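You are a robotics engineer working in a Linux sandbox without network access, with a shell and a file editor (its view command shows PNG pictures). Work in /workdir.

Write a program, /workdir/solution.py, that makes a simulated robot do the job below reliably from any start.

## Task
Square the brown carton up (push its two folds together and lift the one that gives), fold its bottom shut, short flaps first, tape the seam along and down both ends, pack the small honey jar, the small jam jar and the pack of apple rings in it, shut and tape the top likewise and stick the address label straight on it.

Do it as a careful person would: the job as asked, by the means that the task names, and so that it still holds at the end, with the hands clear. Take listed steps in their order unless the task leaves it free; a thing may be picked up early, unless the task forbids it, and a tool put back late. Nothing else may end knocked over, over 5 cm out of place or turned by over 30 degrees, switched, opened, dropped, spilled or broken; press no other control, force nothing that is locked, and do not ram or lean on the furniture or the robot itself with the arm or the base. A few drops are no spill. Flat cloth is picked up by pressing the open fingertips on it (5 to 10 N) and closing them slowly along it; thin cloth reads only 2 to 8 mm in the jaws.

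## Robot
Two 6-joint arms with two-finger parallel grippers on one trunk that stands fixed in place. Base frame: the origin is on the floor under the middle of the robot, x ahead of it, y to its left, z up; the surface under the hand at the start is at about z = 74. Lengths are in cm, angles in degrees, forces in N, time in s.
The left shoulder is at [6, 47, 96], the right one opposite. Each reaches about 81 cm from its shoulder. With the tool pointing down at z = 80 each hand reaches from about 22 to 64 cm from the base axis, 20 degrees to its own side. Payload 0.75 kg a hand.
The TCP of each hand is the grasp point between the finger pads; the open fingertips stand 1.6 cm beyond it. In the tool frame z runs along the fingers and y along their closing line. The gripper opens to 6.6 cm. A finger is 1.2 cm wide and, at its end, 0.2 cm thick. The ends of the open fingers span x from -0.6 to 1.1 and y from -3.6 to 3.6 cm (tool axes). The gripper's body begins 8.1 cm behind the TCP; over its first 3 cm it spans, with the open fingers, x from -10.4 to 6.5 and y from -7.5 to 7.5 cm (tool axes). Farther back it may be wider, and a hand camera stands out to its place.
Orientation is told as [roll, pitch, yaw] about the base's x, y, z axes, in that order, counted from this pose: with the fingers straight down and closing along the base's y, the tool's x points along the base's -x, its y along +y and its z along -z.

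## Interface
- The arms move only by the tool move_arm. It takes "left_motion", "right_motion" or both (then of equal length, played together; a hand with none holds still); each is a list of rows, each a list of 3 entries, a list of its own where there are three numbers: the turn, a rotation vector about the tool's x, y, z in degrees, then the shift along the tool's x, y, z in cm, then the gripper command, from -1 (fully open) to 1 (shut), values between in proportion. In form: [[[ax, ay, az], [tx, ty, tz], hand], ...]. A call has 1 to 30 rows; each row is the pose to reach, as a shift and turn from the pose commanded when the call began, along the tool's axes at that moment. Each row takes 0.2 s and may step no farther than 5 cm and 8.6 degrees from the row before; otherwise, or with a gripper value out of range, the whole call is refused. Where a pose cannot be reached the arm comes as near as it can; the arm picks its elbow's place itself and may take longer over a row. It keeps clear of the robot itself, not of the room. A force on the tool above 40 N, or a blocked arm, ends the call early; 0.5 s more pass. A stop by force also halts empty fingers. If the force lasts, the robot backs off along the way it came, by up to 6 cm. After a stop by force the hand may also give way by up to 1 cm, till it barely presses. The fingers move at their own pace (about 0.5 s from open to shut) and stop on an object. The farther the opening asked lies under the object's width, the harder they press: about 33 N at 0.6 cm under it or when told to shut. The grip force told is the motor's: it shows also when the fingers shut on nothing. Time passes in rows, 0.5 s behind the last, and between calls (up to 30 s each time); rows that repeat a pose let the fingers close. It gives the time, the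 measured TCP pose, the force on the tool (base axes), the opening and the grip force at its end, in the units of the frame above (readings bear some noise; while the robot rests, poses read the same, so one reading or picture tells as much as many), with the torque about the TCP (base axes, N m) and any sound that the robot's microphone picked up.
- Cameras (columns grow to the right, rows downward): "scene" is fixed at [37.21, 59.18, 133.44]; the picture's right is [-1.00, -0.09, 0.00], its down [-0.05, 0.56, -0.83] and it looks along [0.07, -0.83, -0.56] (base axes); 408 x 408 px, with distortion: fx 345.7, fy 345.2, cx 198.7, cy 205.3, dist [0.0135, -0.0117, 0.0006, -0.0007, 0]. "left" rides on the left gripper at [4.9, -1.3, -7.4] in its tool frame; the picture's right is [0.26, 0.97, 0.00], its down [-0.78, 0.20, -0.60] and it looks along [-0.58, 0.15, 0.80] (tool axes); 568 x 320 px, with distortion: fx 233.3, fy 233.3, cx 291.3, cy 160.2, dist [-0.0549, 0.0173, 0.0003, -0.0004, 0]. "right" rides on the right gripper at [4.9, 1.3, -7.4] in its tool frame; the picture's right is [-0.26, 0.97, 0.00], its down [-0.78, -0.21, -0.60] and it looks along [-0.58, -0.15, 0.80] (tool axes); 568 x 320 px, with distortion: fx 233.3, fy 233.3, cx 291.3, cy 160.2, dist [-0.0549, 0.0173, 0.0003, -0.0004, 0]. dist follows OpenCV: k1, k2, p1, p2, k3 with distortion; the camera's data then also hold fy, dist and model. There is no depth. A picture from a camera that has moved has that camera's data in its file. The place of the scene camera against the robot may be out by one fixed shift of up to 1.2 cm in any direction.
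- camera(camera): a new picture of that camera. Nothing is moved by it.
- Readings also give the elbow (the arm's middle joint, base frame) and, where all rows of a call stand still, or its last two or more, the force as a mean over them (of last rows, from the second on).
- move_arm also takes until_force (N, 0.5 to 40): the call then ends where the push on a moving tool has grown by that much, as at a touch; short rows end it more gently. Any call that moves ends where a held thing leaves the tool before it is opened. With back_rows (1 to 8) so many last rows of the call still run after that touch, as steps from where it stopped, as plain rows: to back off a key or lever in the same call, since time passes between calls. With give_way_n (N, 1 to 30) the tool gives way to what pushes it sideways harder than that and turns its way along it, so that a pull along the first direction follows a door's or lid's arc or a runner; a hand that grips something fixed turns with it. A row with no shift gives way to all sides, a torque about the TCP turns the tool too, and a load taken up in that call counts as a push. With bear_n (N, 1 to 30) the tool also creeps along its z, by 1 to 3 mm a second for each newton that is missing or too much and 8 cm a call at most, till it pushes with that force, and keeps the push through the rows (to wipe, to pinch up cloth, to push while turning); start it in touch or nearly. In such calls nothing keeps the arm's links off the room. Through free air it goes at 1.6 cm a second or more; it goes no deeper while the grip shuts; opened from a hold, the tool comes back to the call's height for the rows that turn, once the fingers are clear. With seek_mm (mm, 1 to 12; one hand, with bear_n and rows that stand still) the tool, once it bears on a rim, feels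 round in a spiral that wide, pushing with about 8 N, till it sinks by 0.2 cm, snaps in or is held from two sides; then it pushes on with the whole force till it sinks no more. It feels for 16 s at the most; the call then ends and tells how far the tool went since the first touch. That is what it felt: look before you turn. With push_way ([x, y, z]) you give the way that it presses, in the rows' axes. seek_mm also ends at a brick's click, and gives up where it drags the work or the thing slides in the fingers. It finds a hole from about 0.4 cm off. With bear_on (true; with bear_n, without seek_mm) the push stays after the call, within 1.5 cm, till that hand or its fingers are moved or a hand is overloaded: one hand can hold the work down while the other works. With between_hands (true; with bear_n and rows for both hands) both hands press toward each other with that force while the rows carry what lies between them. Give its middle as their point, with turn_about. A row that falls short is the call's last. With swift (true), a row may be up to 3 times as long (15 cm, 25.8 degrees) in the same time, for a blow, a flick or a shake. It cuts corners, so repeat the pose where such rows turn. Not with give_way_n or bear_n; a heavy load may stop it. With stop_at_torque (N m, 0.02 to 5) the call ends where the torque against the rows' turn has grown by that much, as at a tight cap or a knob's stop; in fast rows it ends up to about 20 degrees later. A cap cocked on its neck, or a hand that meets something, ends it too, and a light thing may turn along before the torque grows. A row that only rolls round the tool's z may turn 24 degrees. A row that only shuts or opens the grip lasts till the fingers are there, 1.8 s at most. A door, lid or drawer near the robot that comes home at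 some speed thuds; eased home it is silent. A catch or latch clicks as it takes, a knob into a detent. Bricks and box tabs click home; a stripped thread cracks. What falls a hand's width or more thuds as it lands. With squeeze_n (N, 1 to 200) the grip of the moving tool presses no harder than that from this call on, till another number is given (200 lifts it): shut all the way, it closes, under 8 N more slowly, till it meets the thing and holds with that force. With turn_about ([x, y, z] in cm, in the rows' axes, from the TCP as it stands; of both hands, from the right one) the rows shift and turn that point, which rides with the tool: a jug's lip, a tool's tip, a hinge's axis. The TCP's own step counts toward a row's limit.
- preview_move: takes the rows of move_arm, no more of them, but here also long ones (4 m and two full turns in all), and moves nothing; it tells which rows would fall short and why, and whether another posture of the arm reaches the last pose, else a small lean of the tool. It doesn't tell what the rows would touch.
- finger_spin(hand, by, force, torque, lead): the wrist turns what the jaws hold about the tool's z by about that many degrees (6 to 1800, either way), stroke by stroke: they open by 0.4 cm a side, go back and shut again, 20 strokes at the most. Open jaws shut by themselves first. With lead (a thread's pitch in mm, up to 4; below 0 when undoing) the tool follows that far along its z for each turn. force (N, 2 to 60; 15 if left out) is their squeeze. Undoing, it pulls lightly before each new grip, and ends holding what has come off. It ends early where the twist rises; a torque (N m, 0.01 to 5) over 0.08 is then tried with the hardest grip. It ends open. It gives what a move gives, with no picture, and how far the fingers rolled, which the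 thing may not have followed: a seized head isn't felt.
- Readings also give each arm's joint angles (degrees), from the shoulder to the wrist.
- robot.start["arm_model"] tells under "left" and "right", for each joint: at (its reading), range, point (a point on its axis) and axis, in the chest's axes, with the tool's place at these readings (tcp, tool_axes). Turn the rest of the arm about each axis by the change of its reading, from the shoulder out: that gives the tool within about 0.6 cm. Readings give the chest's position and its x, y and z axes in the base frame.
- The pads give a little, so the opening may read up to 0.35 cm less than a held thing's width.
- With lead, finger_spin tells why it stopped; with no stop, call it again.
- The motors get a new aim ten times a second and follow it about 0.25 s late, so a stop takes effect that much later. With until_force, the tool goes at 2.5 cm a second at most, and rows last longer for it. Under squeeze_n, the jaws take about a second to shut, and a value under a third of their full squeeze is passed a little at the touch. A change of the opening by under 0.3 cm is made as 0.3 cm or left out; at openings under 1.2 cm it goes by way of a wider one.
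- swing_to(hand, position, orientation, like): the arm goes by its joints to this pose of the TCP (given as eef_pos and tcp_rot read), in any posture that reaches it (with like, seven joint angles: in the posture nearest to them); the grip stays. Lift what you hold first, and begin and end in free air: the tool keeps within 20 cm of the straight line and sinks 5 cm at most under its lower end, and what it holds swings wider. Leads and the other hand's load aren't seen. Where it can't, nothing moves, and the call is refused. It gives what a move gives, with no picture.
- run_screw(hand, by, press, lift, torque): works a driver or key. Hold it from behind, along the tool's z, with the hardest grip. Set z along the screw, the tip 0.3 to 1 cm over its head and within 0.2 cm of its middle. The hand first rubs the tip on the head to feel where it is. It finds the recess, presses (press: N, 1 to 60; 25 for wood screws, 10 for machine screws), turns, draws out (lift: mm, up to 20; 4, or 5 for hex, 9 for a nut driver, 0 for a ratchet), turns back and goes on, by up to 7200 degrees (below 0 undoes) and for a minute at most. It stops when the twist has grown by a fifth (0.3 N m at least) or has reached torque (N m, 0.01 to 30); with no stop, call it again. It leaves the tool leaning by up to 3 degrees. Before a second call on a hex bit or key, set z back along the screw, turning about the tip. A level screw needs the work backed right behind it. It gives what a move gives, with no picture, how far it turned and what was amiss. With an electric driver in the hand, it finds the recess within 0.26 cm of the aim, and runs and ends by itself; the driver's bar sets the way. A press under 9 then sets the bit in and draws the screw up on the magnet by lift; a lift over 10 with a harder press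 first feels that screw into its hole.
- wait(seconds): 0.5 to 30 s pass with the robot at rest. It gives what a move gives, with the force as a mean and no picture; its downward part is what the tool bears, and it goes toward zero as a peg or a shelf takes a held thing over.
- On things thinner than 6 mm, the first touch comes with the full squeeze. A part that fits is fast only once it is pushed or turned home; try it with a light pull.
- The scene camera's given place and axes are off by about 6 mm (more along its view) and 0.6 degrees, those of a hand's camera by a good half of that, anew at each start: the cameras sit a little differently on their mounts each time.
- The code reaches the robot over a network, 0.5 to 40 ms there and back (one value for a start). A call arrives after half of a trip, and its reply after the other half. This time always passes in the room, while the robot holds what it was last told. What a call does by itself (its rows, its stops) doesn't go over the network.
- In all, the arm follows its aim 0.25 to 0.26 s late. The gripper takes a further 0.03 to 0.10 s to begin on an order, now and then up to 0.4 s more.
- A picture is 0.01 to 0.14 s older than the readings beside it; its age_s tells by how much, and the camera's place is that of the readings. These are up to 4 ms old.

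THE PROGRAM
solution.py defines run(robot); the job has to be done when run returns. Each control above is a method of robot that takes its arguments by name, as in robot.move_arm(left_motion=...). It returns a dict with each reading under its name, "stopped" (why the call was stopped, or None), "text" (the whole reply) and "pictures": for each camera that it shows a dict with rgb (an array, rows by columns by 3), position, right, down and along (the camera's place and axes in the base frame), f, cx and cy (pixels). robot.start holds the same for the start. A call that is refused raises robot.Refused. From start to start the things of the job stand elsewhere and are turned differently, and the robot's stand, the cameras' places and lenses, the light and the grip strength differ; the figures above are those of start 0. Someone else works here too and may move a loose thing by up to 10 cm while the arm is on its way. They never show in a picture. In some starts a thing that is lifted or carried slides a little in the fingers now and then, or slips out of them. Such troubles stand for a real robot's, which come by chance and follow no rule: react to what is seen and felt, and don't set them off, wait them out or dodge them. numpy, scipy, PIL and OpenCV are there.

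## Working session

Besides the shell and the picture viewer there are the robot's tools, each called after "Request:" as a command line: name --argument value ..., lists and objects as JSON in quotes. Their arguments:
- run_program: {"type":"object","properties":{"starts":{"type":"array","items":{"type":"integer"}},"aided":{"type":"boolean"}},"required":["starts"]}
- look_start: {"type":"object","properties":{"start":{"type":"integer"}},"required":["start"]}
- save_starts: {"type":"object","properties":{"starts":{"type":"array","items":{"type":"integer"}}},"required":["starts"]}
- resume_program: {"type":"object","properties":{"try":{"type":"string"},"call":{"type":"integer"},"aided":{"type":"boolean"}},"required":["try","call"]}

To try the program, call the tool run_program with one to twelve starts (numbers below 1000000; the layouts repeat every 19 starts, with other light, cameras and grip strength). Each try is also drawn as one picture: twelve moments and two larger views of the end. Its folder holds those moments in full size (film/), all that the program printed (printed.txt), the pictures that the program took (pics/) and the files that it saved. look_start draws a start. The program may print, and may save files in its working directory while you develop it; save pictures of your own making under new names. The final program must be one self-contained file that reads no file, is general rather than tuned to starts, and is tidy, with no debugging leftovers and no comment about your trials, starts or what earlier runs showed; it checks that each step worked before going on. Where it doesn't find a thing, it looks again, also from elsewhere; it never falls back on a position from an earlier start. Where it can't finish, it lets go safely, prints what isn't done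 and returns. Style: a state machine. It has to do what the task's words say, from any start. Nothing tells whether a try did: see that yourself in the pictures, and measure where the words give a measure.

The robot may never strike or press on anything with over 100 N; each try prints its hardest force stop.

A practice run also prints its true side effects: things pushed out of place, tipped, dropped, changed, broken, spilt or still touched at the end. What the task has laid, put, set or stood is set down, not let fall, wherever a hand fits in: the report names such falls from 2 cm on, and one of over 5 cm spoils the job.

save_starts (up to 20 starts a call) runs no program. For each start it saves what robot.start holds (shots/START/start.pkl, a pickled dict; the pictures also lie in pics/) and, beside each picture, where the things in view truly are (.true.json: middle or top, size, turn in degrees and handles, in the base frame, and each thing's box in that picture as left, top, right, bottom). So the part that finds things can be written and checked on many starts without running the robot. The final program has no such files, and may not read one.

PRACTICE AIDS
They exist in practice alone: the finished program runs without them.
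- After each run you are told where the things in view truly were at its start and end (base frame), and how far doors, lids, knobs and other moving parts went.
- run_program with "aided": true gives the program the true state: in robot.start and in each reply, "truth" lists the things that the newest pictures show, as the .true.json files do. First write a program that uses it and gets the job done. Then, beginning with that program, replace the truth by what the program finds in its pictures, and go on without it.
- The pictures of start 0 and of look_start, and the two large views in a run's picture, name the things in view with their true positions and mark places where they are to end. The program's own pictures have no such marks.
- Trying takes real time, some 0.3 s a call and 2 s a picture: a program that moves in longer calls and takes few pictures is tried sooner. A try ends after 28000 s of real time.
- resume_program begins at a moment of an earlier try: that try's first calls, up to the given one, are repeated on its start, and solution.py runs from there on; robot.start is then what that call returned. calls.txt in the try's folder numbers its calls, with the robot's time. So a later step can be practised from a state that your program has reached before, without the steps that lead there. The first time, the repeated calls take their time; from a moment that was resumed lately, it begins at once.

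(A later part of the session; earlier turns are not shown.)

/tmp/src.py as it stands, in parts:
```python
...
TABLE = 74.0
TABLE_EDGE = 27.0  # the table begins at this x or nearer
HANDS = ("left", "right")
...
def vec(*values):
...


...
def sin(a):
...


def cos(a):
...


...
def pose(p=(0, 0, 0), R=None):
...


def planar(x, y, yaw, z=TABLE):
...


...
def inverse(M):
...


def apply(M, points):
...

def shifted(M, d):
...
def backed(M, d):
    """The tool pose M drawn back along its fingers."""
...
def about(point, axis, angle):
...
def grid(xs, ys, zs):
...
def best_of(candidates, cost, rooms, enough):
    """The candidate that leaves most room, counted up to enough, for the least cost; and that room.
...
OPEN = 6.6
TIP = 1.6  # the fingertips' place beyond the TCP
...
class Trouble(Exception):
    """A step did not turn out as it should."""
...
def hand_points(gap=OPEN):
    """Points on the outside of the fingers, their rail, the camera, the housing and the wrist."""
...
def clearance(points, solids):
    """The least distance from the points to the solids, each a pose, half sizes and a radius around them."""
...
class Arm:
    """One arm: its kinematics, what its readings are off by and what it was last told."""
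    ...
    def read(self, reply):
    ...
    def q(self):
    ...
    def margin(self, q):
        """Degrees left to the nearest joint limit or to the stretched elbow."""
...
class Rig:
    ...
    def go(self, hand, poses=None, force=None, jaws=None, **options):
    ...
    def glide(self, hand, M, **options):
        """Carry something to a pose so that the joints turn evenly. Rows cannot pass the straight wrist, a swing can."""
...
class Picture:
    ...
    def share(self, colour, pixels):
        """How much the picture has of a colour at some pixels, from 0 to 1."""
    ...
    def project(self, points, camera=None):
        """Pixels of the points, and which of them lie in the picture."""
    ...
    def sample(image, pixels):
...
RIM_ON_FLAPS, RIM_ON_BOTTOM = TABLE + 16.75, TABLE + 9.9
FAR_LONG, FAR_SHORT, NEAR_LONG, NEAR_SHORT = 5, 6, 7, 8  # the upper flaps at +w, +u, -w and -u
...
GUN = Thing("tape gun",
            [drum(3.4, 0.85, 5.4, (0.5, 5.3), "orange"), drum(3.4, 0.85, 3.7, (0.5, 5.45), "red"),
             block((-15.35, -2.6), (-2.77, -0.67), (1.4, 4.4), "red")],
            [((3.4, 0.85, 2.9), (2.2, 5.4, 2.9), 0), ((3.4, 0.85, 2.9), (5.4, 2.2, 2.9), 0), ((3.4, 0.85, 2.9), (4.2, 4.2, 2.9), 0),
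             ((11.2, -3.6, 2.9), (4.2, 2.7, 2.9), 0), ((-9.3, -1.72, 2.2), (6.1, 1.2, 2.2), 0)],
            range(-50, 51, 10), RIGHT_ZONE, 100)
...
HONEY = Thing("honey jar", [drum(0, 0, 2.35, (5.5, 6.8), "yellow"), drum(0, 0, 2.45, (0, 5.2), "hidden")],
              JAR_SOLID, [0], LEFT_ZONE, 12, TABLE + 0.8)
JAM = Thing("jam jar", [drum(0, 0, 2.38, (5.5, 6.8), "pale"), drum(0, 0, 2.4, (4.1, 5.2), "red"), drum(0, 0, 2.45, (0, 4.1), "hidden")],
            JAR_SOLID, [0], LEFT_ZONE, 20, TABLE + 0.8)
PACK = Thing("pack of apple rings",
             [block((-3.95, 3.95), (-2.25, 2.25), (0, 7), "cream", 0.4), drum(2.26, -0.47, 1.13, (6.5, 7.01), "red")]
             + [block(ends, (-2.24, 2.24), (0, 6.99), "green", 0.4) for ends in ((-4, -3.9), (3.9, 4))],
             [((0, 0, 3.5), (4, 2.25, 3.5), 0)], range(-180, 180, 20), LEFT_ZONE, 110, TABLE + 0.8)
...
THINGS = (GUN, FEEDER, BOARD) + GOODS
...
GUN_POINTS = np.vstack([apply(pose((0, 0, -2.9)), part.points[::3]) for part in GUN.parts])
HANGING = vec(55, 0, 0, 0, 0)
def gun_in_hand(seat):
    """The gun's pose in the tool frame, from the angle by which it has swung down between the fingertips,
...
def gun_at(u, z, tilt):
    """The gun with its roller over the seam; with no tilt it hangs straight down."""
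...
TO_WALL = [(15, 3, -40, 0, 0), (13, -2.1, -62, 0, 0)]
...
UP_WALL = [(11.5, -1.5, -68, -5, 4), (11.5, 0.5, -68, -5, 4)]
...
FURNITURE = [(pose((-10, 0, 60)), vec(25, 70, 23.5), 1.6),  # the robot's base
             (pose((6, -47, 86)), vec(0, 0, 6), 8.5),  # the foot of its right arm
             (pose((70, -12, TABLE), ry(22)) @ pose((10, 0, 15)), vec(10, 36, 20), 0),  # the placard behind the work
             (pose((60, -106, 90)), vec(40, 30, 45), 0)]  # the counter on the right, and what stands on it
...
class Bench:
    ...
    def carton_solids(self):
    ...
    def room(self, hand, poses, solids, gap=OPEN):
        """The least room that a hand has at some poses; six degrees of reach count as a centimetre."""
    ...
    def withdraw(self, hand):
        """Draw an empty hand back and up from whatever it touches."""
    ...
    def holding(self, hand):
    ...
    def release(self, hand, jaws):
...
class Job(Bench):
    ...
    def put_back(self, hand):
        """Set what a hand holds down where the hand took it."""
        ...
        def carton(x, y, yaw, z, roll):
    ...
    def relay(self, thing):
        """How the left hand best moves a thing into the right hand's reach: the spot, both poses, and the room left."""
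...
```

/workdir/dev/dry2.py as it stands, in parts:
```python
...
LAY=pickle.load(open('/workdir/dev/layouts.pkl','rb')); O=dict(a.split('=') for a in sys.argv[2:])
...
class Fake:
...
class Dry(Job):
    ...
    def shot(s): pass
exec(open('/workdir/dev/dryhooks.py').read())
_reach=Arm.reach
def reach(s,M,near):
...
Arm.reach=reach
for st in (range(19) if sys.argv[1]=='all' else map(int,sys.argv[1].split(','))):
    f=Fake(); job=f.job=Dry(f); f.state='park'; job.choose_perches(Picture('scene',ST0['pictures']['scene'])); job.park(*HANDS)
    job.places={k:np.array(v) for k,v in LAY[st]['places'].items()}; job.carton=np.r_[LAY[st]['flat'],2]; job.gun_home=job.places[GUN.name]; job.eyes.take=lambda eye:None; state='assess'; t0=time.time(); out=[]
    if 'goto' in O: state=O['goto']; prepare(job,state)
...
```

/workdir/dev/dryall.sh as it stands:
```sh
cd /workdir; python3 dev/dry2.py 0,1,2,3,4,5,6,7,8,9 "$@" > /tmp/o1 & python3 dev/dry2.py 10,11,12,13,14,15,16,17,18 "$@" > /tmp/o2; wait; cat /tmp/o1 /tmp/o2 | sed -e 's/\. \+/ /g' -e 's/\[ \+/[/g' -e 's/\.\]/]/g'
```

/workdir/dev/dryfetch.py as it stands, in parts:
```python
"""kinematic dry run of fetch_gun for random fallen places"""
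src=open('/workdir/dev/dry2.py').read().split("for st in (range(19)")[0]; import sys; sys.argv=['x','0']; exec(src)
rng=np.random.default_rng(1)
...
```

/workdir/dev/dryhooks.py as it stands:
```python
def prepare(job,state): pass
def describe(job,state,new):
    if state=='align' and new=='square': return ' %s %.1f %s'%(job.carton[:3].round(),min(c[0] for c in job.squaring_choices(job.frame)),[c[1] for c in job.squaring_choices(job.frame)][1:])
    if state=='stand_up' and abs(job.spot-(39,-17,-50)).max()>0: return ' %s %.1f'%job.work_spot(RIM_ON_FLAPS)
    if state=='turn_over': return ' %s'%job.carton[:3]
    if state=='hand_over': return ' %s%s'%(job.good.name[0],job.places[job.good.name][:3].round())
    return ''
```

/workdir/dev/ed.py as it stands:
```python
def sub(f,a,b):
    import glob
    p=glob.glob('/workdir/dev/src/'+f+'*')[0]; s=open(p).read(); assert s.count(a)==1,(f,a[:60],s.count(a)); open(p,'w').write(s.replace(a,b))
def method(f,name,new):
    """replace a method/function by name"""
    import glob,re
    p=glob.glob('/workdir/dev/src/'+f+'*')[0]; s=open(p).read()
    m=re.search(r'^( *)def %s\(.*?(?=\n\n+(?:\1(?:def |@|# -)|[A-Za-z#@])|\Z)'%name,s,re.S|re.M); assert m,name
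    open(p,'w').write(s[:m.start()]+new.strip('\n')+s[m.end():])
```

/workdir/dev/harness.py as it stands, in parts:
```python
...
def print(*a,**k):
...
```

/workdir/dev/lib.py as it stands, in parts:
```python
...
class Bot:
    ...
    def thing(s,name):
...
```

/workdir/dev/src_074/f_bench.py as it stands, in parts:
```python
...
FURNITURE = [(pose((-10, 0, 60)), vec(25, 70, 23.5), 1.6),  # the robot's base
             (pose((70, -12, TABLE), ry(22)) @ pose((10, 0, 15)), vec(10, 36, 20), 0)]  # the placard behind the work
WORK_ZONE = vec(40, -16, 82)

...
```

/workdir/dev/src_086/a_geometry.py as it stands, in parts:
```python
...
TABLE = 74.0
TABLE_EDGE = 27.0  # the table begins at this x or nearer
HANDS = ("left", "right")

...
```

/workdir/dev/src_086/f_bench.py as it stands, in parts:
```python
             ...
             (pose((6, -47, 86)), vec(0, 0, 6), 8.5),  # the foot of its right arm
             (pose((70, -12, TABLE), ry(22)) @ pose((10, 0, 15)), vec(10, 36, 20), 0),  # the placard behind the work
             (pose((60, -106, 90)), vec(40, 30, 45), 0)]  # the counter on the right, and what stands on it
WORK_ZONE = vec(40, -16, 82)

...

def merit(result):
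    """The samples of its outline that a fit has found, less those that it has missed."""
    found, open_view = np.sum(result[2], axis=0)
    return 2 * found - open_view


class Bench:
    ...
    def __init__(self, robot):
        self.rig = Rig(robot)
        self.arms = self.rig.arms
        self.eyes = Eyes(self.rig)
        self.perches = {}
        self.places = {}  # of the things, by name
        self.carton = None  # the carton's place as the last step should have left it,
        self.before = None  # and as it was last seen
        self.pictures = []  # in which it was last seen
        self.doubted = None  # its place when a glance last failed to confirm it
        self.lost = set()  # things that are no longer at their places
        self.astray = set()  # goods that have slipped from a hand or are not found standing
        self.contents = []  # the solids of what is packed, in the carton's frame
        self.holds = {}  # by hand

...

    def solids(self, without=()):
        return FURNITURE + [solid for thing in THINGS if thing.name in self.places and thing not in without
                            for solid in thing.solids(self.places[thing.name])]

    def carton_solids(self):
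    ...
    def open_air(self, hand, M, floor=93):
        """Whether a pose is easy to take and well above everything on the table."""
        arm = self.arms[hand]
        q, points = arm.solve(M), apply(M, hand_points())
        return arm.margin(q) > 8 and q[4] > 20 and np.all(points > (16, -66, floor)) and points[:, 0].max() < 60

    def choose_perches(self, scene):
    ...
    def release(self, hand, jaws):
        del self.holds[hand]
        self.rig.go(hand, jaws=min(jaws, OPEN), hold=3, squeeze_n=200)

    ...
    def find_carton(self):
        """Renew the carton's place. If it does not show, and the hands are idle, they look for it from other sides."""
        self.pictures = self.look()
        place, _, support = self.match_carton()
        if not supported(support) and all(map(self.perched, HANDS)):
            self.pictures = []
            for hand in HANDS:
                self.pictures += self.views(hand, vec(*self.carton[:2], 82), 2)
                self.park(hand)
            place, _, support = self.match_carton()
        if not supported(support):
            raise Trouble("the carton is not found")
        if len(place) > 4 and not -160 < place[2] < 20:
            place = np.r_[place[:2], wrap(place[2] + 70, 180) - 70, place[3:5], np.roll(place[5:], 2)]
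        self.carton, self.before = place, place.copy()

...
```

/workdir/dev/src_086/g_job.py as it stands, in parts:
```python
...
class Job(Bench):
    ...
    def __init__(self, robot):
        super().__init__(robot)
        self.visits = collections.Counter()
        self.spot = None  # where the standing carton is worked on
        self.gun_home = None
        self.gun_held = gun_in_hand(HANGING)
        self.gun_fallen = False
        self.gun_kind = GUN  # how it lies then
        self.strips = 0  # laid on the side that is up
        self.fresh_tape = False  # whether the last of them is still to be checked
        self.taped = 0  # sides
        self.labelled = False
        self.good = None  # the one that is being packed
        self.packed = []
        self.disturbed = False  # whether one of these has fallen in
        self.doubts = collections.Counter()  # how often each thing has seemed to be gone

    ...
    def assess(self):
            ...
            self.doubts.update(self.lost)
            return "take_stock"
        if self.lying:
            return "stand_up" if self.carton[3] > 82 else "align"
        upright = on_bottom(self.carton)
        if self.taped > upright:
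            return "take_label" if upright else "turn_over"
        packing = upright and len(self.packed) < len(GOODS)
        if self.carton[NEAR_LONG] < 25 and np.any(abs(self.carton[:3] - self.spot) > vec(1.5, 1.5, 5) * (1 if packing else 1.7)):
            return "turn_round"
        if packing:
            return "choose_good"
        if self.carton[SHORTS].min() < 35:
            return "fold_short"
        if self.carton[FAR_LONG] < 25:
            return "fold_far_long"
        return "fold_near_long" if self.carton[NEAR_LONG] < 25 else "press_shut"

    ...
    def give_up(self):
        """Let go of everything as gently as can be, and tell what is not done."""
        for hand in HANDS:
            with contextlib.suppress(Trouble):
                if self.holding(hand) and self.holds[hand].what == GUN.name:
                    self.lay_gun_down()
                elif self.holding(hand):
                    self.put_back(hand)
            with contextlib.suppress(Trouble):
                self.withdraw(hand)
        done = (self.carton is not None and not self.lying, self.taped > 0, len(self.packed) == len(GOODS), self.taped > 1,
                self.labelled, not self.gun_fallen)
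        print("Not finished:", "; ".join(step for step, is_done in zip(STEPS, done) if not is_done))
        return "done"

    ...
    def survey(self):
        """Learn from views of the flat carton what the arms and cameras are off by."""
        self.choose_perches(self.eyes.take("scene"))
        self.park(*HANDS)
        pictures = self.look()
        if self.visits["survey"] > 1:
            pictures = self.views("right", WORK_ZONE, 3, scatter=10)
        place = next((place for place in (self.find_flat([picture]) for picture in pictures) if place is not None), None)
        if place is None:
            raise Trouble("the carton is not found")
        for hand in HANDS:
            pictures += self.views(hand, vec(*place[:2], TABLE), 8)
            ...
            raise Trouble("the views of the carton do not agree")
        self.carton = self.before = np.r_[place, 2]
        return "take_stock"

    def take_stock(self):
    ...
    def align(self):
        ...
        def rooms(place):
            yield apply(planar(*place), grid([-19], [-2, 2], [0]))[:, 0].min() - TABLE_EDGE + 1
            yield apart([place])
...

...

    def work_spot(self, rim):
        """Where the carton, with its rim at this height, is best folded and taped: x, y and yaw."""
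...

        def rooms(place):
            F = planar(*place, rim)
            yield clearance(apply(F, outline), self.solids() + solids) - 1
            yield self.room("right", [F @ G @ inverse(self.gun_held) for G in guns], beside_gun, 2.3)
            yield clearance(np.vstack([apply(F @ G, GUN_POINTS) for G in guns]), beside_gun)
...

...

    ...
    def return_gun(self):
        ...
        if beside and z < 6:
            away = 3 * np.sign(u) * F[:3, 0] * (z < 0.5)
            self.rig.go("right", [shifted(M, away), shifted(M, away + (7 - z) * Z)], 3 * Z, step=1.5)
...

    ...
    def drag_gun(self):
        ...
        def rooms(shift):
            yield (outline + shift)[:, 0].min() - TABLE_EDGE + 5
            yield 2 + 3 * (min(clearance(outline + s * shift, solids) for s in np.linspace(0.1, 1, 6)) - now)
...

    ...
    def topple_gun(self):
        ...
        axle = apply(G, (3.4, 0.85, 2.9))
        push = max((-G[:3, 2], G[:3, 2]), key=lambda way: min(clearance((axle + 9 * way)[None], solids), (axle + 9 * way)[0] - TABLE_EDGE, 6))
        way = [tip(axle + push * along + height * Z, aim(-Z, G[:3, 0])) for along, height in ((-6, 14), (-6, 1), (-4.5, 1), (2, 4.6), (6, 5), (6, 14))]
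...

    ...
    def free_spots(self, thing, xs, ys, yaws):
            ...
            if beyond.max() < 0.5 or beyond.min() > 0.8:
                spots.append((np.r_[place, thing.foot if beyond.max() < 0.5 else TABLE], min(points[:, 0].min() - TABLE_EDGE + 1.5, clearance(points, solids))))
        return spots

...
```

```bash
cd /workdir; cp -r dev/src dev/src_086b 2>/dev/null; rm -rf dev/src_086b; python3 - <<'E'
exec(open('/workdir/dev/ed.py').read())
sub('a',"TABLE_EDGE = 27.0  # the table begins at this x or nearer\n","")
sub('f',""",  # the placard behind the work
             (pose((60, -106, 90)), vec(40, 30, 45), 0)]  # the counter on the right, and what stands on it
""","""]  # the placard behind the work
""")
sub('f',"""        self.places = {}  # of the things, by name
""","""        self.near_edge, self.right_edge = 20, -66  # of the table; until they are seen, those that leave the arms least room
        self.places = {}  # of the things, by name
""")
sub('f',"""    def solids(self, without=()):
        return FURNITURE + [solid for thing in THINGS if thing.name in self.places and thing not in without
                            for solid in thing.solids(self.places[thing.name])]
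""","""    def counter(self):
        \"\"\"The counter that abuts the table on the right, with what stands on it, and the low stand in front of it.\"\"\"
        corner = pose((self.near_edge, self.right_edge, 0))
        return [(corner @ pose((60, -30, 90)), vec(30, 30, 45), 1.5), (corner @ pose((14, -30, 60)), vec(16, 30, 30), 0)]

    def solids(self, without=()):
        return FURNITURE + self.counter() + [solid for thing in THINGS if thing.name in self.places and thing not in without
                                             for solid in thing.solids(self.places[thing.name])]
""")
sub('f',"""        return arm.margin(q) > 8 and q[4] > 20 and np.all(points > (16, -66, floor)) and points[:, 0].max() < 60
""","""        return (arm.margin(q) > 8 and q[4] > 20 and np.all(points > (16, -66, floor)) and points[:, 0].max() < 60
                and clearance(points, self.counter()) > 3)
""")
sub('f',"""def merit(result):""","""def table_edge(pictures, inward, offsets, along):
    \"\"\"At which of some offsets in a direction the pale table begins, judged at some places along its edge.\"\"\"
    spots = along[:, None, None] * abs(np.cross(inward, Z)) + offsets[:, None] * inward + TABLE * Z
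    steps, counts = 0, 10
    for picture in pictures:
        (inner, deeper, outer), seen = picture.project(np.array([spots + way * inward for way in (0.6, 3, -0.6)]))
        shown = seen.all(0) & (picture.share("dark", inner) < 0.5)
        step = np.log((picture.sample(picture.rgb, inner) + 5) / (picture.sample(picture.rgb, outer) + 5))[..., 2]
        steps += (shown * np.clip(4 * step, -1, 1) * picture.share("pale", inner) * picture.share("pale", deeper)).sum(0)
        counts += shown.sum(0)
    if np.max(steps / counts) < 0.35:
        raise Trouble("the table's edge is not found")
    return offsets[np.argmax(steps / counts)]


def merit(result):""")
sub('g',"""        self.carton = self.before = np.r_[place, 2]
        return "take_stock"
""","""        self.near_edge = table_edge(pictures, X, np.arange(18, 38, 0.25), np.arange(-50, 26, 2))
        self.right_edge = table_edge(pictures, Y, np.arange(-95, -58, 0.25), self.near_edge + np.arange(3, 22, 0.5))
        self.carton = self.before = np.r_[place, 2]
        return "take_stock"
""")
sub('g',"grid([-19], [-2, 2], [0]))[:, 0].min() - TABLE_EDGE + 1","grid([-19, 19], [-2, 2], [0]))[:, 0].min() - self.near_edge - 1")
sub('g',"(outline + shift)[:, 0].min() - TABLE_EDGE + 5","(outline + shift)[:, 0].min() - self.near_edge + 3")
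sub('g',"(axle + 9 * way)[0] - TABLE_EDGE, 6))","(axle + 9 * way)[0] - self.near_edge - 2, 6))")
sub('g',"min(points[:, 0].min() - TABLE_EDGE + 1.5, clearance(points, solids))","min(points[:, 0].min() - self.near_edge - 0.5, clearance(points, solids))")
sub('g',"""        if self.carton[NEAR_LONG] < 25 and np.any(abs(self.carton[:3] - self.spot) > vec(1.5, 1.5, 5) * (1 if packing else 1.7)):
""","""        leeway = vec(1.5, 1.5, 5) * (1 if packing or self.wrist_room(self.frame) < 3 else 1.7)
        if self.carton[NEAR_LONG] < 25 and np.any(abs(self.carton[:3] - self.spot) > leeway):
""")
sub('g',"""    def work_spot(self, rim):""","""    def wrist_room(self, F):
        \"\"\"With the carton's rim at F, how far the taping hand stays from the counter.\"\"\"
        poses = [F @ gun_at(*stage[:3]) @ inverse(self.gun_held) for stage in TO_WALL + UP_WALL]
        return clearance(np.vstack([apply(M, hand_points()) for M in poses]), self.counter())

    def work_spot(self, rim):""")
sub('g',"""            yield clearance(apply(F, outline), self.solids() + solids) - 1
""","""            yield place[0] - self.near_edge - 6
            yield clearance(apply(F, outline), self.solids() + solids) - 1
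            yield self.wrist_room(F) - 2.5
""")
method('g','lay_gun_down','''
    def laying_way(self, place):
        """The way on which the gun's nose is set down and the gun is laid at a place. One that hangs freely is swung forward for that."""
        G = planar(*place)
        M = G @ inverse(planar(*self.places[GUN.name])) @ self.holds["right"].pose
        ahead, length = M[:3, 0] * np.sign(M[:3, 0] @ G[:3, 0]), 15.3 - apply(inverse(G), M[:3, 3])[0]
        return [shifted(about(apply(M, TIP * Z), np.cross(ahead, Z), self.gun_fallen * angle / 2) @ M,
                        ahead * (length - length * cos(angle) + 2.9 * sin(angle)) + Z * (length * sin(angle) + 2.9 * cos(angle) - 2.9))
                for angle in range(72 if self.gun_fallen else 56, -1, -8)]

    def lay_gun_down(self):
        """Lay the gun back where it lay at first, or as near to that as the carton leaves room."""
        solids = self.carton_solids() + self.counter()

        def cost(place):
            off = np.linalg.norm(place - self.gun_home)
            return off / 10 + (off > 3.5) + 9 * any(np.linalg.norm(place - other) < 6 for other in self.barred)

        def rooms(place):
            yield clearance(apply(planar(*place) @ pose(2.9 * Z), GUN_POINTS), solids)
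            yield clearance(np.vstack([apply(M, hand_points(4.6)) for M in self.laying_way(place)]), solids)

        place, _ = best_of(self.gun_home + np.pad(grid([-6, -3, -1.5, 0, 1.5], np.arange(-21, 1, 1.5), [0]), ((0, 0), (0, 1))), cost, rooms, 1.2)
        way = self.laying_way(place)
        self.rig.glide("right", shifted(way[0], 6 * Z), force=3 * Z)
        self.barred.append(place)
        self.rig.go("right", way, [0.4 * rest * Z for rest in range(len(way))][::-1], step=1)
        self.places[GUN.name], self.barred = place, []
        self.release("right", 4.6)
        self.rig.go("right", backed(way[-1], 10))
''')
sub('g',"""        self.gun_held = gun_in_hand(HANGING)
        self.gun_fallen = False
""","""        self.barred = []  # places at which the gun could not be laid down
        self.gun_held = gun_in_hand(HANGING)
        self.gun_fallen = False
""")
sub('g',"""                del self.holds[hand]
            elif hold.what""","""                self.barred = []
                del self.holds[hand]
            elif hold.what""")
sub('g',"away = 3 * np.sign(u) * F[:3, 0] * (z < 0.5)","away = max(14 - abs(u), 0) * np.sign(u) * F[:3, 0] * (z < 0.5)")
sub('g',"""        for hand in HANDS:
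            with contextlib.suppress(Trouble):
                if self.holding(hand) and self.holds[hand].what == GUN.name:
                    self.lay_gun_down()
                elif self.holding(hand):
                    self.put_back(hand)
            with contextlib.suppress(Trouble):
                self.withdraw(hand)
""","""        for hand in HANDS * 3:
            with contextlib.suppress(Trouble):
                if self.holding(hand) and self.holds[hand].what == GUN.name:
                    self.lay_gun_down()
                elif self.holding(hand):
                    self.put_back(hand)
        for hand in HANDS:
            with contextlib.suppress(Trouble):
                if hand in self.holds:
                    self.release(hand, OPEN)
                self.withdraw(hand)
""")
s=open('dev/dry2.py').read()
s=s.replace("job.gun_home=job.places[GUN.name];","job.gun_home=job.places[GUN.name]; job.near_edge,job.right_edge=EDGES[st];")
s=s.replace("_reach=Arm.reach","EDGES=list(zip([25.25,25,25,25,20,29.75,24.5,25.5,30.75,25.25,24.75,24.75,24.75,24.5,25.25,20,25,30,24.75],[-76,-76,-86.3,-70.2,-71.2,-81.2,-71,-81.3,-75.7,-86,-71.4,-66.1,-76.2,-70.7,-76,-71.5,-80.2,-81,-70.7]))\n_reach=Arm.reach")
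open('dev/dry2.py','w').write(s)
s=open('dev/dryhooks.py').read()
s=s.replace("    return ''","    if state=='press_shut': return ' w%.1f'%job.wrist_room(job.frame)\n    if state=='return_gun' and abs(job.places[GUN.name]-job.gun_home).max()>0: return ' %s'%(job.places[GUN.name]-job.gun_home)[:2]\n    if state=='turn_round': return ' %s %.1f'%job.work_spot(RIM_ON_BOTTOM)\n    return ''")
open('dev/dryhooks.py','w').write(s)
E
grep -n "snap" dev/harness.py | head; grep -n TABLE_EDGE dev/*.py | head; time bash dev/dryall.sh
```

```text
42:            s.heard+=''.join(w.strip()[0] for l in x if l.startswith('heard') for w in l[6:].split(',') if w.strip() in('rip','snap'))+('.' if s.state=='tape' and name=='move_arm' else '')
43:            x=[l for l in x if not re.fullmatch(r'heard: (rip|snap|, )*',l)]
47:def snapshot(job):
52:    snap=pickle.load(open(OPTIONS['resume'],'rb')) if 'resume' in OPTIONS else None
53:    px=Proxy(robot,snap['n'] if snap else 0); state='survey'
54:    if snap: px.start=snap['start']; px.seen=snap['seen']
56:    if snap: restore(job,snap); state=OPTIONS.get('goto',snap['state']); px.last=snap['last']
59:        d=snapshot(job); d['job'].pop('holds'); pickle.dump(dict(d,n=px.n,state=state,start=dict(px.start,pictures={k:dict(v,rgb=None) for k,v in px.start['pictures'].items()}),last={a:b for a,b in px.last.items() if a!='pictures'}),open('snap_%04d_%s.pkl'%(px.n,state),'wb'))
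dev/final_083.py:19:TABLE_EDGE = 27.0  # the table begins at this x or nearer
dev/final_083.py:1564:            yield apply(planar(*place), grid([-19], [-2, 2], [0]))[:, 0].min() - TABLE_EDGE + 1
dev/final_083.py:1921:        push = max((-G[:3, 2], G[:3, 2]), key=lambda way: min(clearance((axle + 9 * way)[None], solids), (axle + 9 * way)[0] - TABLE_EDGE, 6))
dev/final_083.py:2062:            yield min(points[:, 0].min() - TABLE_EDGE + 1.5, clearance(points, beside_board))
dev/final_086.py:19:TABLE_EDGE = 27.0  # the table begins at this x or nearer
dev/final_086.py:1614:            yield apply(planar(*place), grid([-19], [-2, 2], [0]))[:, 0].min() - TABLE_EDGE + 1
dev/final_086.py:2001:            yield (outline + shift)[:, 0].min() - TABLE_EDGE + 5
dev/final_086.py:2022:        push = max((-G[:3, 2], G[:3, 2]), key=lambda way: min(clearance((axle + 9 * way)[None], solids), (axle + 9 * way)[0] - TABLE_EDGE, 6))
dev/final_086.py:2155:                spots.append((np.r_[place, thing.foot if beyond.max() < 0.5 else TABLE], min(points[:, 0].min() - TABLE_EDGE + 1.5, clearance(points, solids))))
0 align [51 -18 -72] 1.9 [20, 4] | press_shut w12.9 | turn_over [39 -17 -130] | turn_round [39 -17 -50] 1.7 | hand_over h[36 1 51] | hand_over j[34 1 21] | hand_over p[30 -0 90] | press_shut w12.9 n=377
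1 align [42 -20 -48] 1.6 [15, 8] | press_shut w12.9 | turn_over [41 -18 -130] | turn_round [39 -17 -50] 1.7 | hand_over j[34 4 -138] | hand_over p[34 4 -170] | press_shut w12.9 n=362
2 align [44 -24 -48] 1.8 [25, 4] | press_shut w23.2 | turn_over [37 -26 -120] | turn_round [39 -17 -50] 1.7 | hand_over h[40 2 171] | press_shut w23.2 n=351
3 align [50 -12 -66] 1.3 [15, 12] | press_shut w7.1 | turn_over [39 -17 -125] | turn_round [39 -17 -50] 1.7 | hand_over h[32 1 11] | hand_over j[34 1 116] | hand_over p[34 2 -70] | press_shut w7.1 n=376
4 clear_gun [roomr -1.1@1681] | align [40 -22 -48] 1.7 [20, 8] | stand_up [39 -16 -50] 2.0 | press_shut w9.1 | turn_over [36 -22 -135] | turn_round [38 -17 -50] 1.7 | hand_over h[34 1 31] | hand_over j[34 1 46] | hand_over p[34 2 -30] | press_shut w8.1 n=386
5 align [51 -22 -66] 1.3 [25, 4] | press_shut w18.3 | turn_over [40 -18 -125] | turn_round [39 -17 -50] 1.7 | hand_over h[36 1 -104] | hand_over j[34 1 -104] | hand_over p[37 2 50] | press_shut w18.3 n=379
6 align [50 -14 -72] 1.8 [15, 8] | press_shut w7.9 | turn_over [39 -19 -125] | turn_round [39 -17 -50] 1.7 | hand_over h[36 1 172] | hand_over j[34 1 157] | hand_over p[32 2 -10] | press_shut w7.9 n=376
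7 align [44 -22 -48] 1.5 [20, 4] | press_shut w18.2 | turn_over [40 -19 -125] | turn_round [39 -17 -50] 1.7 | hand_over h[36 1 16] | hand_over j[34 1 46] | hand_over p[31 -0 -10] | press_shut w18.2 n=377
8 clear_gun [roomr -1.1@1681] | align [45 -20 -90] 1.2 [20, 4] | press_shut w13.0 | return_gun [easr -5.5@2003] | turn_over [39 -21 -125] | turn_round [39 -17 -50] 1.7 | hand_over j[38 1 10] | hand_over h[43 1 -110] | FAIL choose_good Trouble('there is no room to take the goods') [2183] n=234
9 align [42 -26 -48] 1.4 [25, 4] | press_shut w22.9 | turn_over [42 -25 -110] | turn_round [39 -17 -50] 1.7 | hand_over h[40 2 -12] | press_shut w22.9 n=352
10 clear_gun [easr -10.8@1682, roomr -1.1@1679] | align [51 -17 -72] 1.9 [20, 4] | press_shut w8.3 | turn_over [39 -17 -140] | turn_round [39 -17 -50] 1.7 | hand_over h[36 1 67] | hand_over j[34 1 157] | hand_over p[32 2 150] | press_shut w8.3 n=385
11 clear_gun [roomr -1.2@1681] | align [46 -11 -90] 1.8 [20, 8] | stand_up [39 -16 -46] 2.0 | press_shut w5.4 | turn_over [38 -16 -125] | turn_round [38 -16 -46] 1.7 | hand_over h[34 2 -119] | hand_over j[34 2 -119] | hand_over p[32 2 70] | press_shut w5.4 n=389
12 align [44 -23 -48] 1.7 [20, 4] | press_shut w13.1 | turn_over [38 -17 -125] | turn_round [39 -17 -50] 1.7 | hand_over h[32 1 -14] | hand_over j[34 1 91] | hand_over p[34 2 -70] | press_shut w13.1 n=375
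13 clear_gun [roomr -1.2@1679] | align [50 -18 -72] 1.9 [20, 4] | press_shut w7.6 | turn_over [39 -17 -125] | turn_round [39 -17 -50] 1.7 | hand_over h[32 1 -30] | hand_over j[34 1 75] | hand_over p[34 2 110] | press_shut w7.6 n=383
14 align [42 -18 -48] 1.4 [20, 4] | press_shut w12.9 | turn_over [39 -18 -125] | turn_round [39 -17 -50] 1.7 | hand_over h[32 1 167] | hand_over j[34 1 -103] | hand_over p[34 2 -30] | press_shut w12.9 n=373
15 align [40 -14 -42] 1.5 [15, 8] | press_shut w8.4 | turn_over [36 -18 -125] | turn_round [39 -17 -50] 1.7 | hand_over h[32 1 -34] | hand_over j[34 1 71] | hand_over p[34 2 110] | press_shut w8.4 n=376
16 clear_gun [roomr -1.2@1679] | align [42 -28 -48] 0.9 [25, 4] | stand_up [38 -20 -46] 2.0 | press_shut w15.5 | turn_over [41 -22 -135] | turn_round [37 -20 -46] 1.7 | hand_over h[43 -0 -101] | hand_over p[34 1 -90] | press_shut w15.5 n=375
17 align [46 -24 -54] 0.8 [25, 4] | overbend [q5l 9.9@1732] | press_shut w18.1 | turn_over [37 -18 -125] | turn_round [39 -17 -50] 1.7 | hand_over h[36 1 -144] | hand_over j[36 1 -129] | hand_over p[36 4 -90] | press_shut w18.1 n=377
18 align [51 -12 -72] 1.4 [20, 8] | press_shut w7.6 | turn_over [39 -17 -125] | turn_round [39 -17 -50] 1.7 | hand_over h[32 1 166] | hand_over j[34 1 -104] | hand_over p[34 2 110] | press_shut w7.6 n=375
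real	1m37.960s
user	3m10.735s
sys	0m0.154s
```

```bash
cd /workdir; python3 - <<'E'
exec(open('/workdir/dev/ed.py').read())
sub('g',"[:, 0].min() - self.near_edge - 1\n","[:, 0].min() - self.near_edge + 1\n")
E
bash dev/dryall.sh stop=square | cut -c1-100 > /tmp/new.txt; mkdir -p /tmp/cur; cp dev/src/* /tmp/cur/; cp dev/src_086/* dev/src/; sed 's/ job.near_edge,job.right_edge=EDGES\[st\];//' dev/dry2.py > dev/dry2_old.py; (python3 dev/dry2_old.py 0,1,2,3,4,5,6,7,8,9 stop=square > /tmp/o1 & python3 dev/dry2_old.py 10,11,12,13,14,15,16,17,18 stop=square > /tmp/o2; wait); cp /tmp/cur/* dev/src/; rm dev/dry2_old.py; cat /tmp/o1 /tmp/o2 | sed -e 's/\. \+/ /g' -e 's/\[ \+/[/g' -e 's/\.\]/]/g' > /tmp/old.txt; diff /tmp/old.txt /tmp/new.txt; grep -c near_edge dev/src/g_job.py
```

```text
5,6c5,6
< 4 clear_gun [roomr -1.1@1653] | align [42 -20 -48] 1.6 [20, 8] n=18
< 5 align [44 -24 -48] 1.8 [25, 4] n=9
---
> 4 clear_gun [roomr -1.1@1681] | align [40 -22 -48] 1.7 [20, 8] n=18
> 5 align [51 -22 -66] 1.3 [25, 4] n=9
9,18c9,18
< 8 align [44 -17 -48] 1.3 [15, 12] n=9
< 9 align [42 -26 -48] 1.4 [25, 4] n=9
< 10 clear_gun [easr -10.8@1654, roomr -1.1@1651] | align [51 -17 -72] 1.9 [20, 4] n=18
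< 11 clear_gun [roomr -1.2@1653] | align [46 -11 -90] 1.8 [20, 8] n=19
< 12 align [44 -23 -48] 1.7 [20, 4] n=9
< 13 clear_gun [roomr -1.2@1651] | align [50 -18 -72] 1.9 [20, 4] n=18
< 14 align [42 -18 -48] 1.4 [20, 4] n=9
< 15 align [44 -14 -48] 1.1 [20, 0] n=11
< 16 clear_gun [roomr -1.2@1651] | align [42 -28 -48] 0.9 [25, 4] n=17
< 17 align [44 -24 -48] 1.8 [25, 4] n=9
---
> 8 clear_gun [roomr -1.1@1681] | align [45 -20 -90] 1.2 [20, 4] n=17
> 9 align [42 -24 -42] 1.5 [25, 4] n=9
> 10 clear_gun [easr -10.8@1682, roomr -1.1@1679] | align [51 -17 -72] 1.9 [20, 4] n=18
> 11 clear_gun [roomr -1.2@1681] | align [46 -11 -90] 1.8 [20, 8] n=19
> 12 align [40 -22 -48] 1.7 [20, 8] n=9
> 13 align [40 -14 -42] 1.5 [15, 8] n=11
> 14 align [40 -18 -48] 1.4 [20, 8] n=9
> 15 align [40 -14 -42] 1.5 [15, 8] n=11
> 16 clear_gun [roomr -1.2@1679] | align [42 -26 -42] 0.9 [25, 4] n=17
> 17 align [44 -23 -54] 1.1 [20, 8] n=9
7
```

```bash
cd /workdir; python3 - <<'E'
exec(open('/workdir/dev/ed.py').read())
sub('g',"grid([-19, 19], [-2, 2], [0]))[:, 0].min() - self.near_edge + 1\n","grid([-19, 19], [-2, 2], [0]))[:, 0].min() - max(self.near_edge - 2, 26)\n")
E
bash dev/dryall.sh stop=square | cut -c1-100 > /tmp/new.txt; diff /tmp/old.txt /tmp/new.txt | grep '^>' | sed 's/clear_gun \[[^]]*\]/cg/'; cat > /tmp/rl.py <<'E'
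import sys; sys.argv=['x','99']
src=open('/workdir/dev/dry2.py').read(); exec(src[:src.index('for st in (range(19)')])
for st in (8,5,17):
    f=Fake(); job=f.job=Dry(f); job.places={k:np.array(v) for k,v in LAY[st]['places'].items()}; job.near_edge,job.right_edge=EDGES[st]
    print(st,{k:v.round(1).tolist() for k,v in job.places.items()})
    for n in (HONEY,JAM): del job.places[n.name]
    for pl in ((39,-17,-50),(39,-19,-50),(39,-21,-50),(41,-17,-50),(39,-17,-42),(39,-17,-58)):
        job.carton=np.r_[pl,RIM_ON_BOTTOM,90,0,0,0,0]; t=time.time(); r=job.relay(PACK); print('  ',pl,r[0].round(1),round(r[-1],2),'%.1fs'%(time.time()-t))
E
python3 /tmp/rl.py
```

```text
> 4 cg | align [42 -20 -48] 1.6 [20, 8] n=18
> 8 cg | align [45 -20 -90] 1.2 [20, 4] n=17
> 10 cg | align [51 -17 -72] 1.9 [20, 4] n=18
> 11 cg | align [46 -11 -90] 1.8 [20, 8] n=19
> 13 cg | align [50 -18 -72] 1.9 [20, 4] n=18
> 16 cg | align [42 -28 -48] 0.9 [25, 4] n=17
8 {'tape gun': [51.8, -45.4, 0.0, 74.0], 'label feeder': [62.7, 11.4, -83.0, 74.0], 'board': [43.1, 10.9, -80.0, 74.0], 'honey jar': [50.3, 12.1, -80.0, 74.8], 'jam jar': [43.1, 10.9, -80.0, 74.8], 'pack of apple rings': [35.8, 9.6, -80.0, 74.8]}
   (39, -17, -50) [40.  -0.5 30.  74. ] -0.03 0.3s
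   (39, -19, -50) [40.  -0.5 30.  74. ] 1.25 0.2s
   (39, -21, -50) [ 37.   -0.5 -90.   74. ] 1.3 0.2s
   (41, -17, -50) [ 37.   -0.5 -30.   74. ] -0.03 0.2s
   (39, -17, -42) [ 43.   -0.5 -90.   74. ] 0.73 0.3s
   (39, -17, -58) [41.5  1.  30.  74. ] 0.0 0.3s
5 {'tape gun': [50.6, -53.7, 2.0, 74.0], 'label feeder': [63.1, 9.8, -111.0, 74.0], 'board': [45.4, 9.5, -119.0, 74.0], 'honey jar': [51.8, 6.0, -119.0, 74.8], 'jam jar': [45.4, 9.5, -119.0, 74.8], 'pack of apple rings': [39.0, 13.1, -119.0, 74.8]}
   (39, -17, -50) [37.   2.5 50.  74. ] 1.3 0.2s
   (39, -19, -50) [ 34.   1. -90.  74.] 1.3 0.2s
   (39, -21, -50) [ 34.   -0.5 -90.   74. ] 1.3 0.2s
   (41, -17, -50) [ 34.    2.5 -90.   74. ] 1.3 0.2s
   (39, -17, -42) [ 37.    2.5 -50.   74. ] 1.3 0.2s
   (39, -17, -58) [ 34.    2.5 -90.   74. ] 1.3 0.2s
17 {'tape gun': [48.7, -52.6, 7.6, 74.0], 'label feeder': [60.8, 9.0, -95.0, 74.0], 'board': [44.0, 9.2, -174.0, 74.0], 'honey jar': [44.7, 1.9, -174.0, 74.8], 'jam jar': [44.0, 9.2, -174.0, 74.8], 'pack of apple rings': [43.3, 16.6, -174.0, 74.8]}
   (39, -17, -50) [ 35.5   4.  -90.   74. ] 1.26 0.2s
   (39, -19, -50) [ 35.5   2.5 -90.   74. ] 1.3 0.2s
   (39, -21, -50) [ 35.5  -0.5 -70.   74. ] 1.3 0.1s
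   (41, -17, -50) [ 35.5   2.5 -70.   74. ] 1.3 0.2s
   (39, -17, -42) [ 35.5   4.  -90.   74. ] 1.26 0.2s
   (39, -17, -58) [ 35.5   2.5 -70.   74. ] 1.3 0.2s
```

```bash
cd /workdir; for d in runs/0{69,74,76,84,85}_start*; do [ -f $d/full.txt ] && grep -E '^>>' $d/full.txt | awk '{print $2}' | tr '\n' ' ' | awk -v d=$d '{n=0;p=0;s=""; for(i=1;i<=NF;i++){ if($i=="put_in")p++; if($i=="turn_round"&&p>0) s=s" p"p":"$(i-2) } if(s!="") print d,s}'; done; grep -E '^>>' runs/074_start27/full.txt | cut -c1-120 | tail -32 | head -20
```

```text
>> Done. The label lies 0 degrees off the seam's direction.
```

```bash
cd /workdir; python3 dev/utape.py 086 400 401 402 403 404 405 406 408 409 411; cat dev/utape.py | head -30
```

```text
400 385 [ 39.5 -16.8 -49.9  90.8] [334 372] (66 68 64 62 57 60 59 58 59 58 59 59 46 46)
400 695 [ 39.8 -17.3 -47.6  83.8] [313 307] (43 49 65 61 58 58 60 61 59 58 57 57 34 32)
401 371 [ 39.7 -18.1 -51.6  90.7] [320 349] (37 48 66 59 58 60 58 61 59 60 59 61 49 44)
401 666 [ 39.7 -17.5 -48.7  83.8] [270 266] (20 25 63 60 60 59 59 58 61 59 58 58 37 33)
402 403 [ 40.1 -17.7 -52.6  90.8] [358 415] (44 50 62 58 60 55 56 57 55 59 55 58 45 41)
402 763 [ 40.1 -17.8 -49.5  83.9] [319 331] (20 23 62 59 61 55 61 61 57 63 57 59 36 31)
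403 423 [ 38.  -15.3 -51.4  90.7] [303 308] (41 48 67 64 62 59 59 58 56 56 57 54 35 32)
403 758 [ 39.6 -16.5 -50.3  83.8] [253 250] (23 30 67 62 61 60 60 57 58 57 58 55 33 28)
404 470 [ 39.6 -17.6 -48.9  90.7] [337 386] (55 56 63 60 61 60 58 61 59 59 55 55 56 56)
404 803 [ 39.5 -17.8 -48.9  83.7] [299 300] (32 37 62 59 58 60 61 59 55 57 56 51 33 26)
405 463 [ 39.  -16.9 -51.7  90.8] [314 361] (40 43 61 59 58 58 59 58 57 55 55 54 35 28)
405 836 [ 40.  -17.8 -50.   83.8] [285 286] (19 25 62 62 60 62 60 60 60 61 60 58 39 36)
406 362 [ 39.8 -17.4 -49.2  90.8] [315 341] (44 58 64 62 62 61 60 60 58 56 56 57 37 33)
406 778 [ 39.8 -18.  -49.1  83.8] [318 286] (47 56 63 60 63 61 59 59 57 57 54 53 31 27)
408 382 [ 39.4 -17.8 -50.8  90.8] [264 290] (52 59 62 60 60 59 59 58 59 60 58 60 48 46)
408 757 [ 39.7 -17.6 -48.6  83.8] [285 259] (15 21 64 60 60 64 61 57 57 58 55 55 28 24)
409 384 [ 39.7 -17.6 -49.7  90.8] [341 380] (51 57 57 58 58 61 61 61 56 56 58 57 43 39)
409 712 [ 39.5 -17.6 -49.   83.8] [312 304] (38 46 65 60 59 60 58 60 59 59 57 62 43 40)
411 454 [ 41.  -19.1 -56.2  90.7] [374 401] (66 69 65 61 60 61 60 58 54 50 47 44 22 20)
411 789 [ 39.  -18.  -49.6  83.7] [326 307] (16 23 63 59 59 60 58 60 58 57 56 59 36 31)
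"""utape.py RUN starts.. : unrolled tape pictures of unaided runs at each check_tape -> view/a.png"""
exec(open('/workdir/dev/ulib.py').read())
def checks(u):
    k=[(n,u.files[n]) for n in u.ns]; out=[]
    for i in range(30,len(k)-5):
        if ''.join(e[0] for _,e in k[i:i+6])=='slrlrs': out.append([n for n,_ in k[i:i+5]])
    return out
def at_check(u,ns,rim):
    job=u.job; job.pictures=[u.pic(n) for n in ns[:3]]; job.carton=job.before=vec(39,-17,-50,rim,90,90,90,90,90)
    place,_,sup=job.match_carton(); job.carton=place; job.pictures+=[u.pic(n) for n in ns[3:]]
    return place,sup
if __name__=='__main__':
    rows=[]
    for st in sys.argv[2:]:
        u=U('%s_start%s'%(sys.argv[1],st)); C=checks(u)
        for ns in C:
            place,sup=at_check(u,ns,RIM_ON_FLAPS if ns[0]<C[0][0]+150 else RIM_ON_BOTTOM)
            print(st,ns[0],place[:4].round(1),sup.sum(0),f0(100*u.job.tape_seen()),flush=True)
            K=int(os.environ.get("K",9)); im=np.hstack([unrolled(u.job.pictures[3],u.job.frame,K)[2*K:-2*K,:20*K],unrolled(u.job.pictures[4],u.job.frame,K)[2*K:-2*K,20*K:]]); im[:6]=np.hstack([unrolled(u.job.pictures[3],u.job.frame,K)[:6]]); cv2.putText(im,'%s:%d'%(st,ns[0]),(3,12),0,.45,(0,0,255),1); rows.append(im)
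    sheet(rows,int(os.environ.get('C',3)))
```

View /workdir/view/a.png

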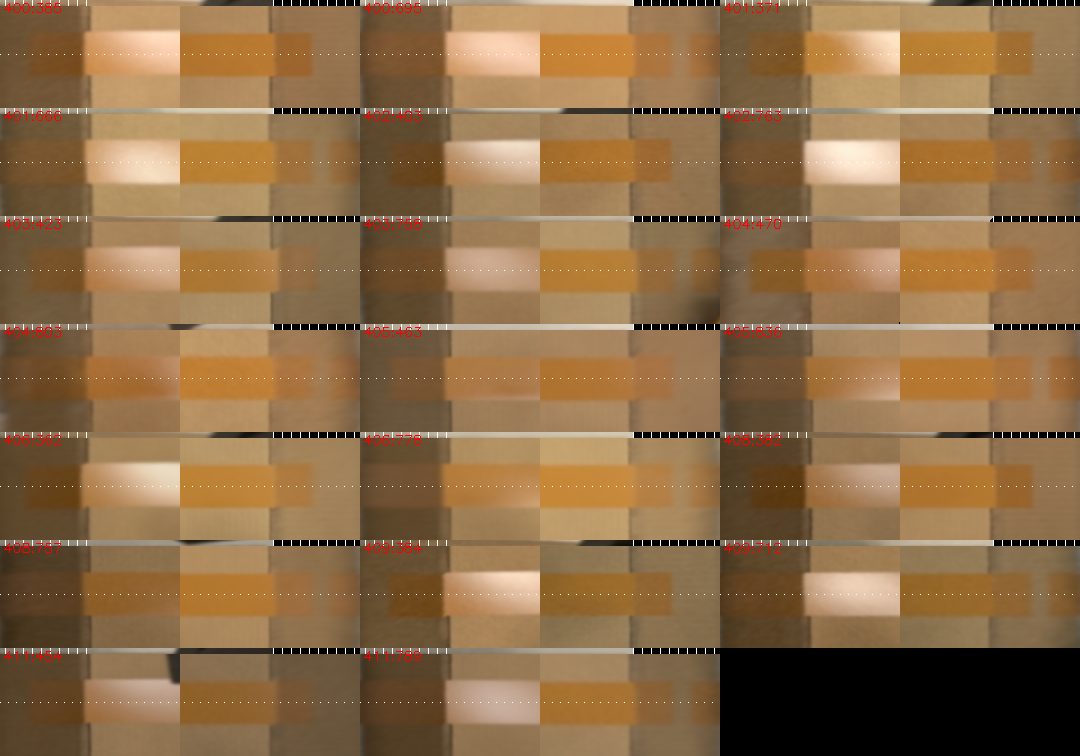

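```bash
cd /workdir; head -c 1500 runs/085_start316/full.txt; for d in runs/0{69,74,76,84,85}_start*; do ls $d | grep -o 'snap_[0-9]*_[a-z_]*' | sed 's/snap_[0-9]*_//' | tr '\n' ' ' | awk -v d=$d '{n=0;p=0;s=""; for(i=1;i<=NF;i++){ if($i=="put_in")p++; if($i=="turn_round"&&p>0) s=s" p"p":"$(i-2) } if(s!="") print d,s}'; done
```

```text
PLAN 
71 2m survey>take_stock off(-0.1 -0.1 -0.0)
113 3m take_stock>assess
118 3m assess>align true(41.5 -22.2 -115.8 2.0)
     moved 126 brown carton (45 -16 74) (46 -17 74) -110.0 0
139 5m align>assess true(43.3 -23.7 -110.4 2.0) true(43.2 -23.9 -108.7 2.0) true(43.6 -24.2 -107.2 2.0)
144 5m assess>align true(43.6 -24.6 -105.7 2.0)
164 6m align>assess true(43.4 -24.5 -104.3 2.0) true(43.0 -25.4 -99.5 2.0) true(43.1 -25.5 -98.8 2.0)
169 6m assess>align true(43.4 -25.8 -98.4 2.0)
     moved 181 brown carton (44 -18 74) (42 -18 74) -89.0 0
189 7m align>assess true(43.4 -25.3 -96.7 2.0) true(41.8 -24.6 -88.6 2.0) true(41.8 -24.9 -87.5 2.0)
194 7m assess>align true(42.2 -25.3 -87.2 2.0)
     moved 202 brown carton (42 -18 74) (42 -16 74) -83.0 0
214 8m align>assess true(42.5 -23.0 -83.4 2.0) true(42.0 -22.5 -78.8 2.0) true(41.6 -22.6 -77.2 2.0)
219 8m assess>align true(41.4 -22.8 -77.1 2.0)
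239 8m align>assess true(42.2 -21.2 -58.7 2.0) true(42.2 -21.3 -58.5 2.0) true(42.1 -21.7 -57.0 2.0)
244 9m assess>align true(41.8 -22.7 -55.2 2.0)
244 9m align>square
  !! 256 square:1683 row 17 (left hand):  at 40 N
     moved 258 brown carton (38 -17 74) (43 -24 75) -55.0 6
258 9m square>overbend cf122/142(-0.2 0.2 -0.2 -6.8) cf122/129(0.5 -1.1 6.5 -1.4)
271 11m overbend>assess
276 11m assess>stand_up true(47.6 -30.4 -55.2 91.1)
295 12m stand_up>assess
     moved 296 brown carton (44 -25 74) (33 -21 86) -50.0 90
300 12m assess>fold_short true(38.8 -16.5 -50.4)(90 0 -0 0 0)
315 12m fold_sho
```

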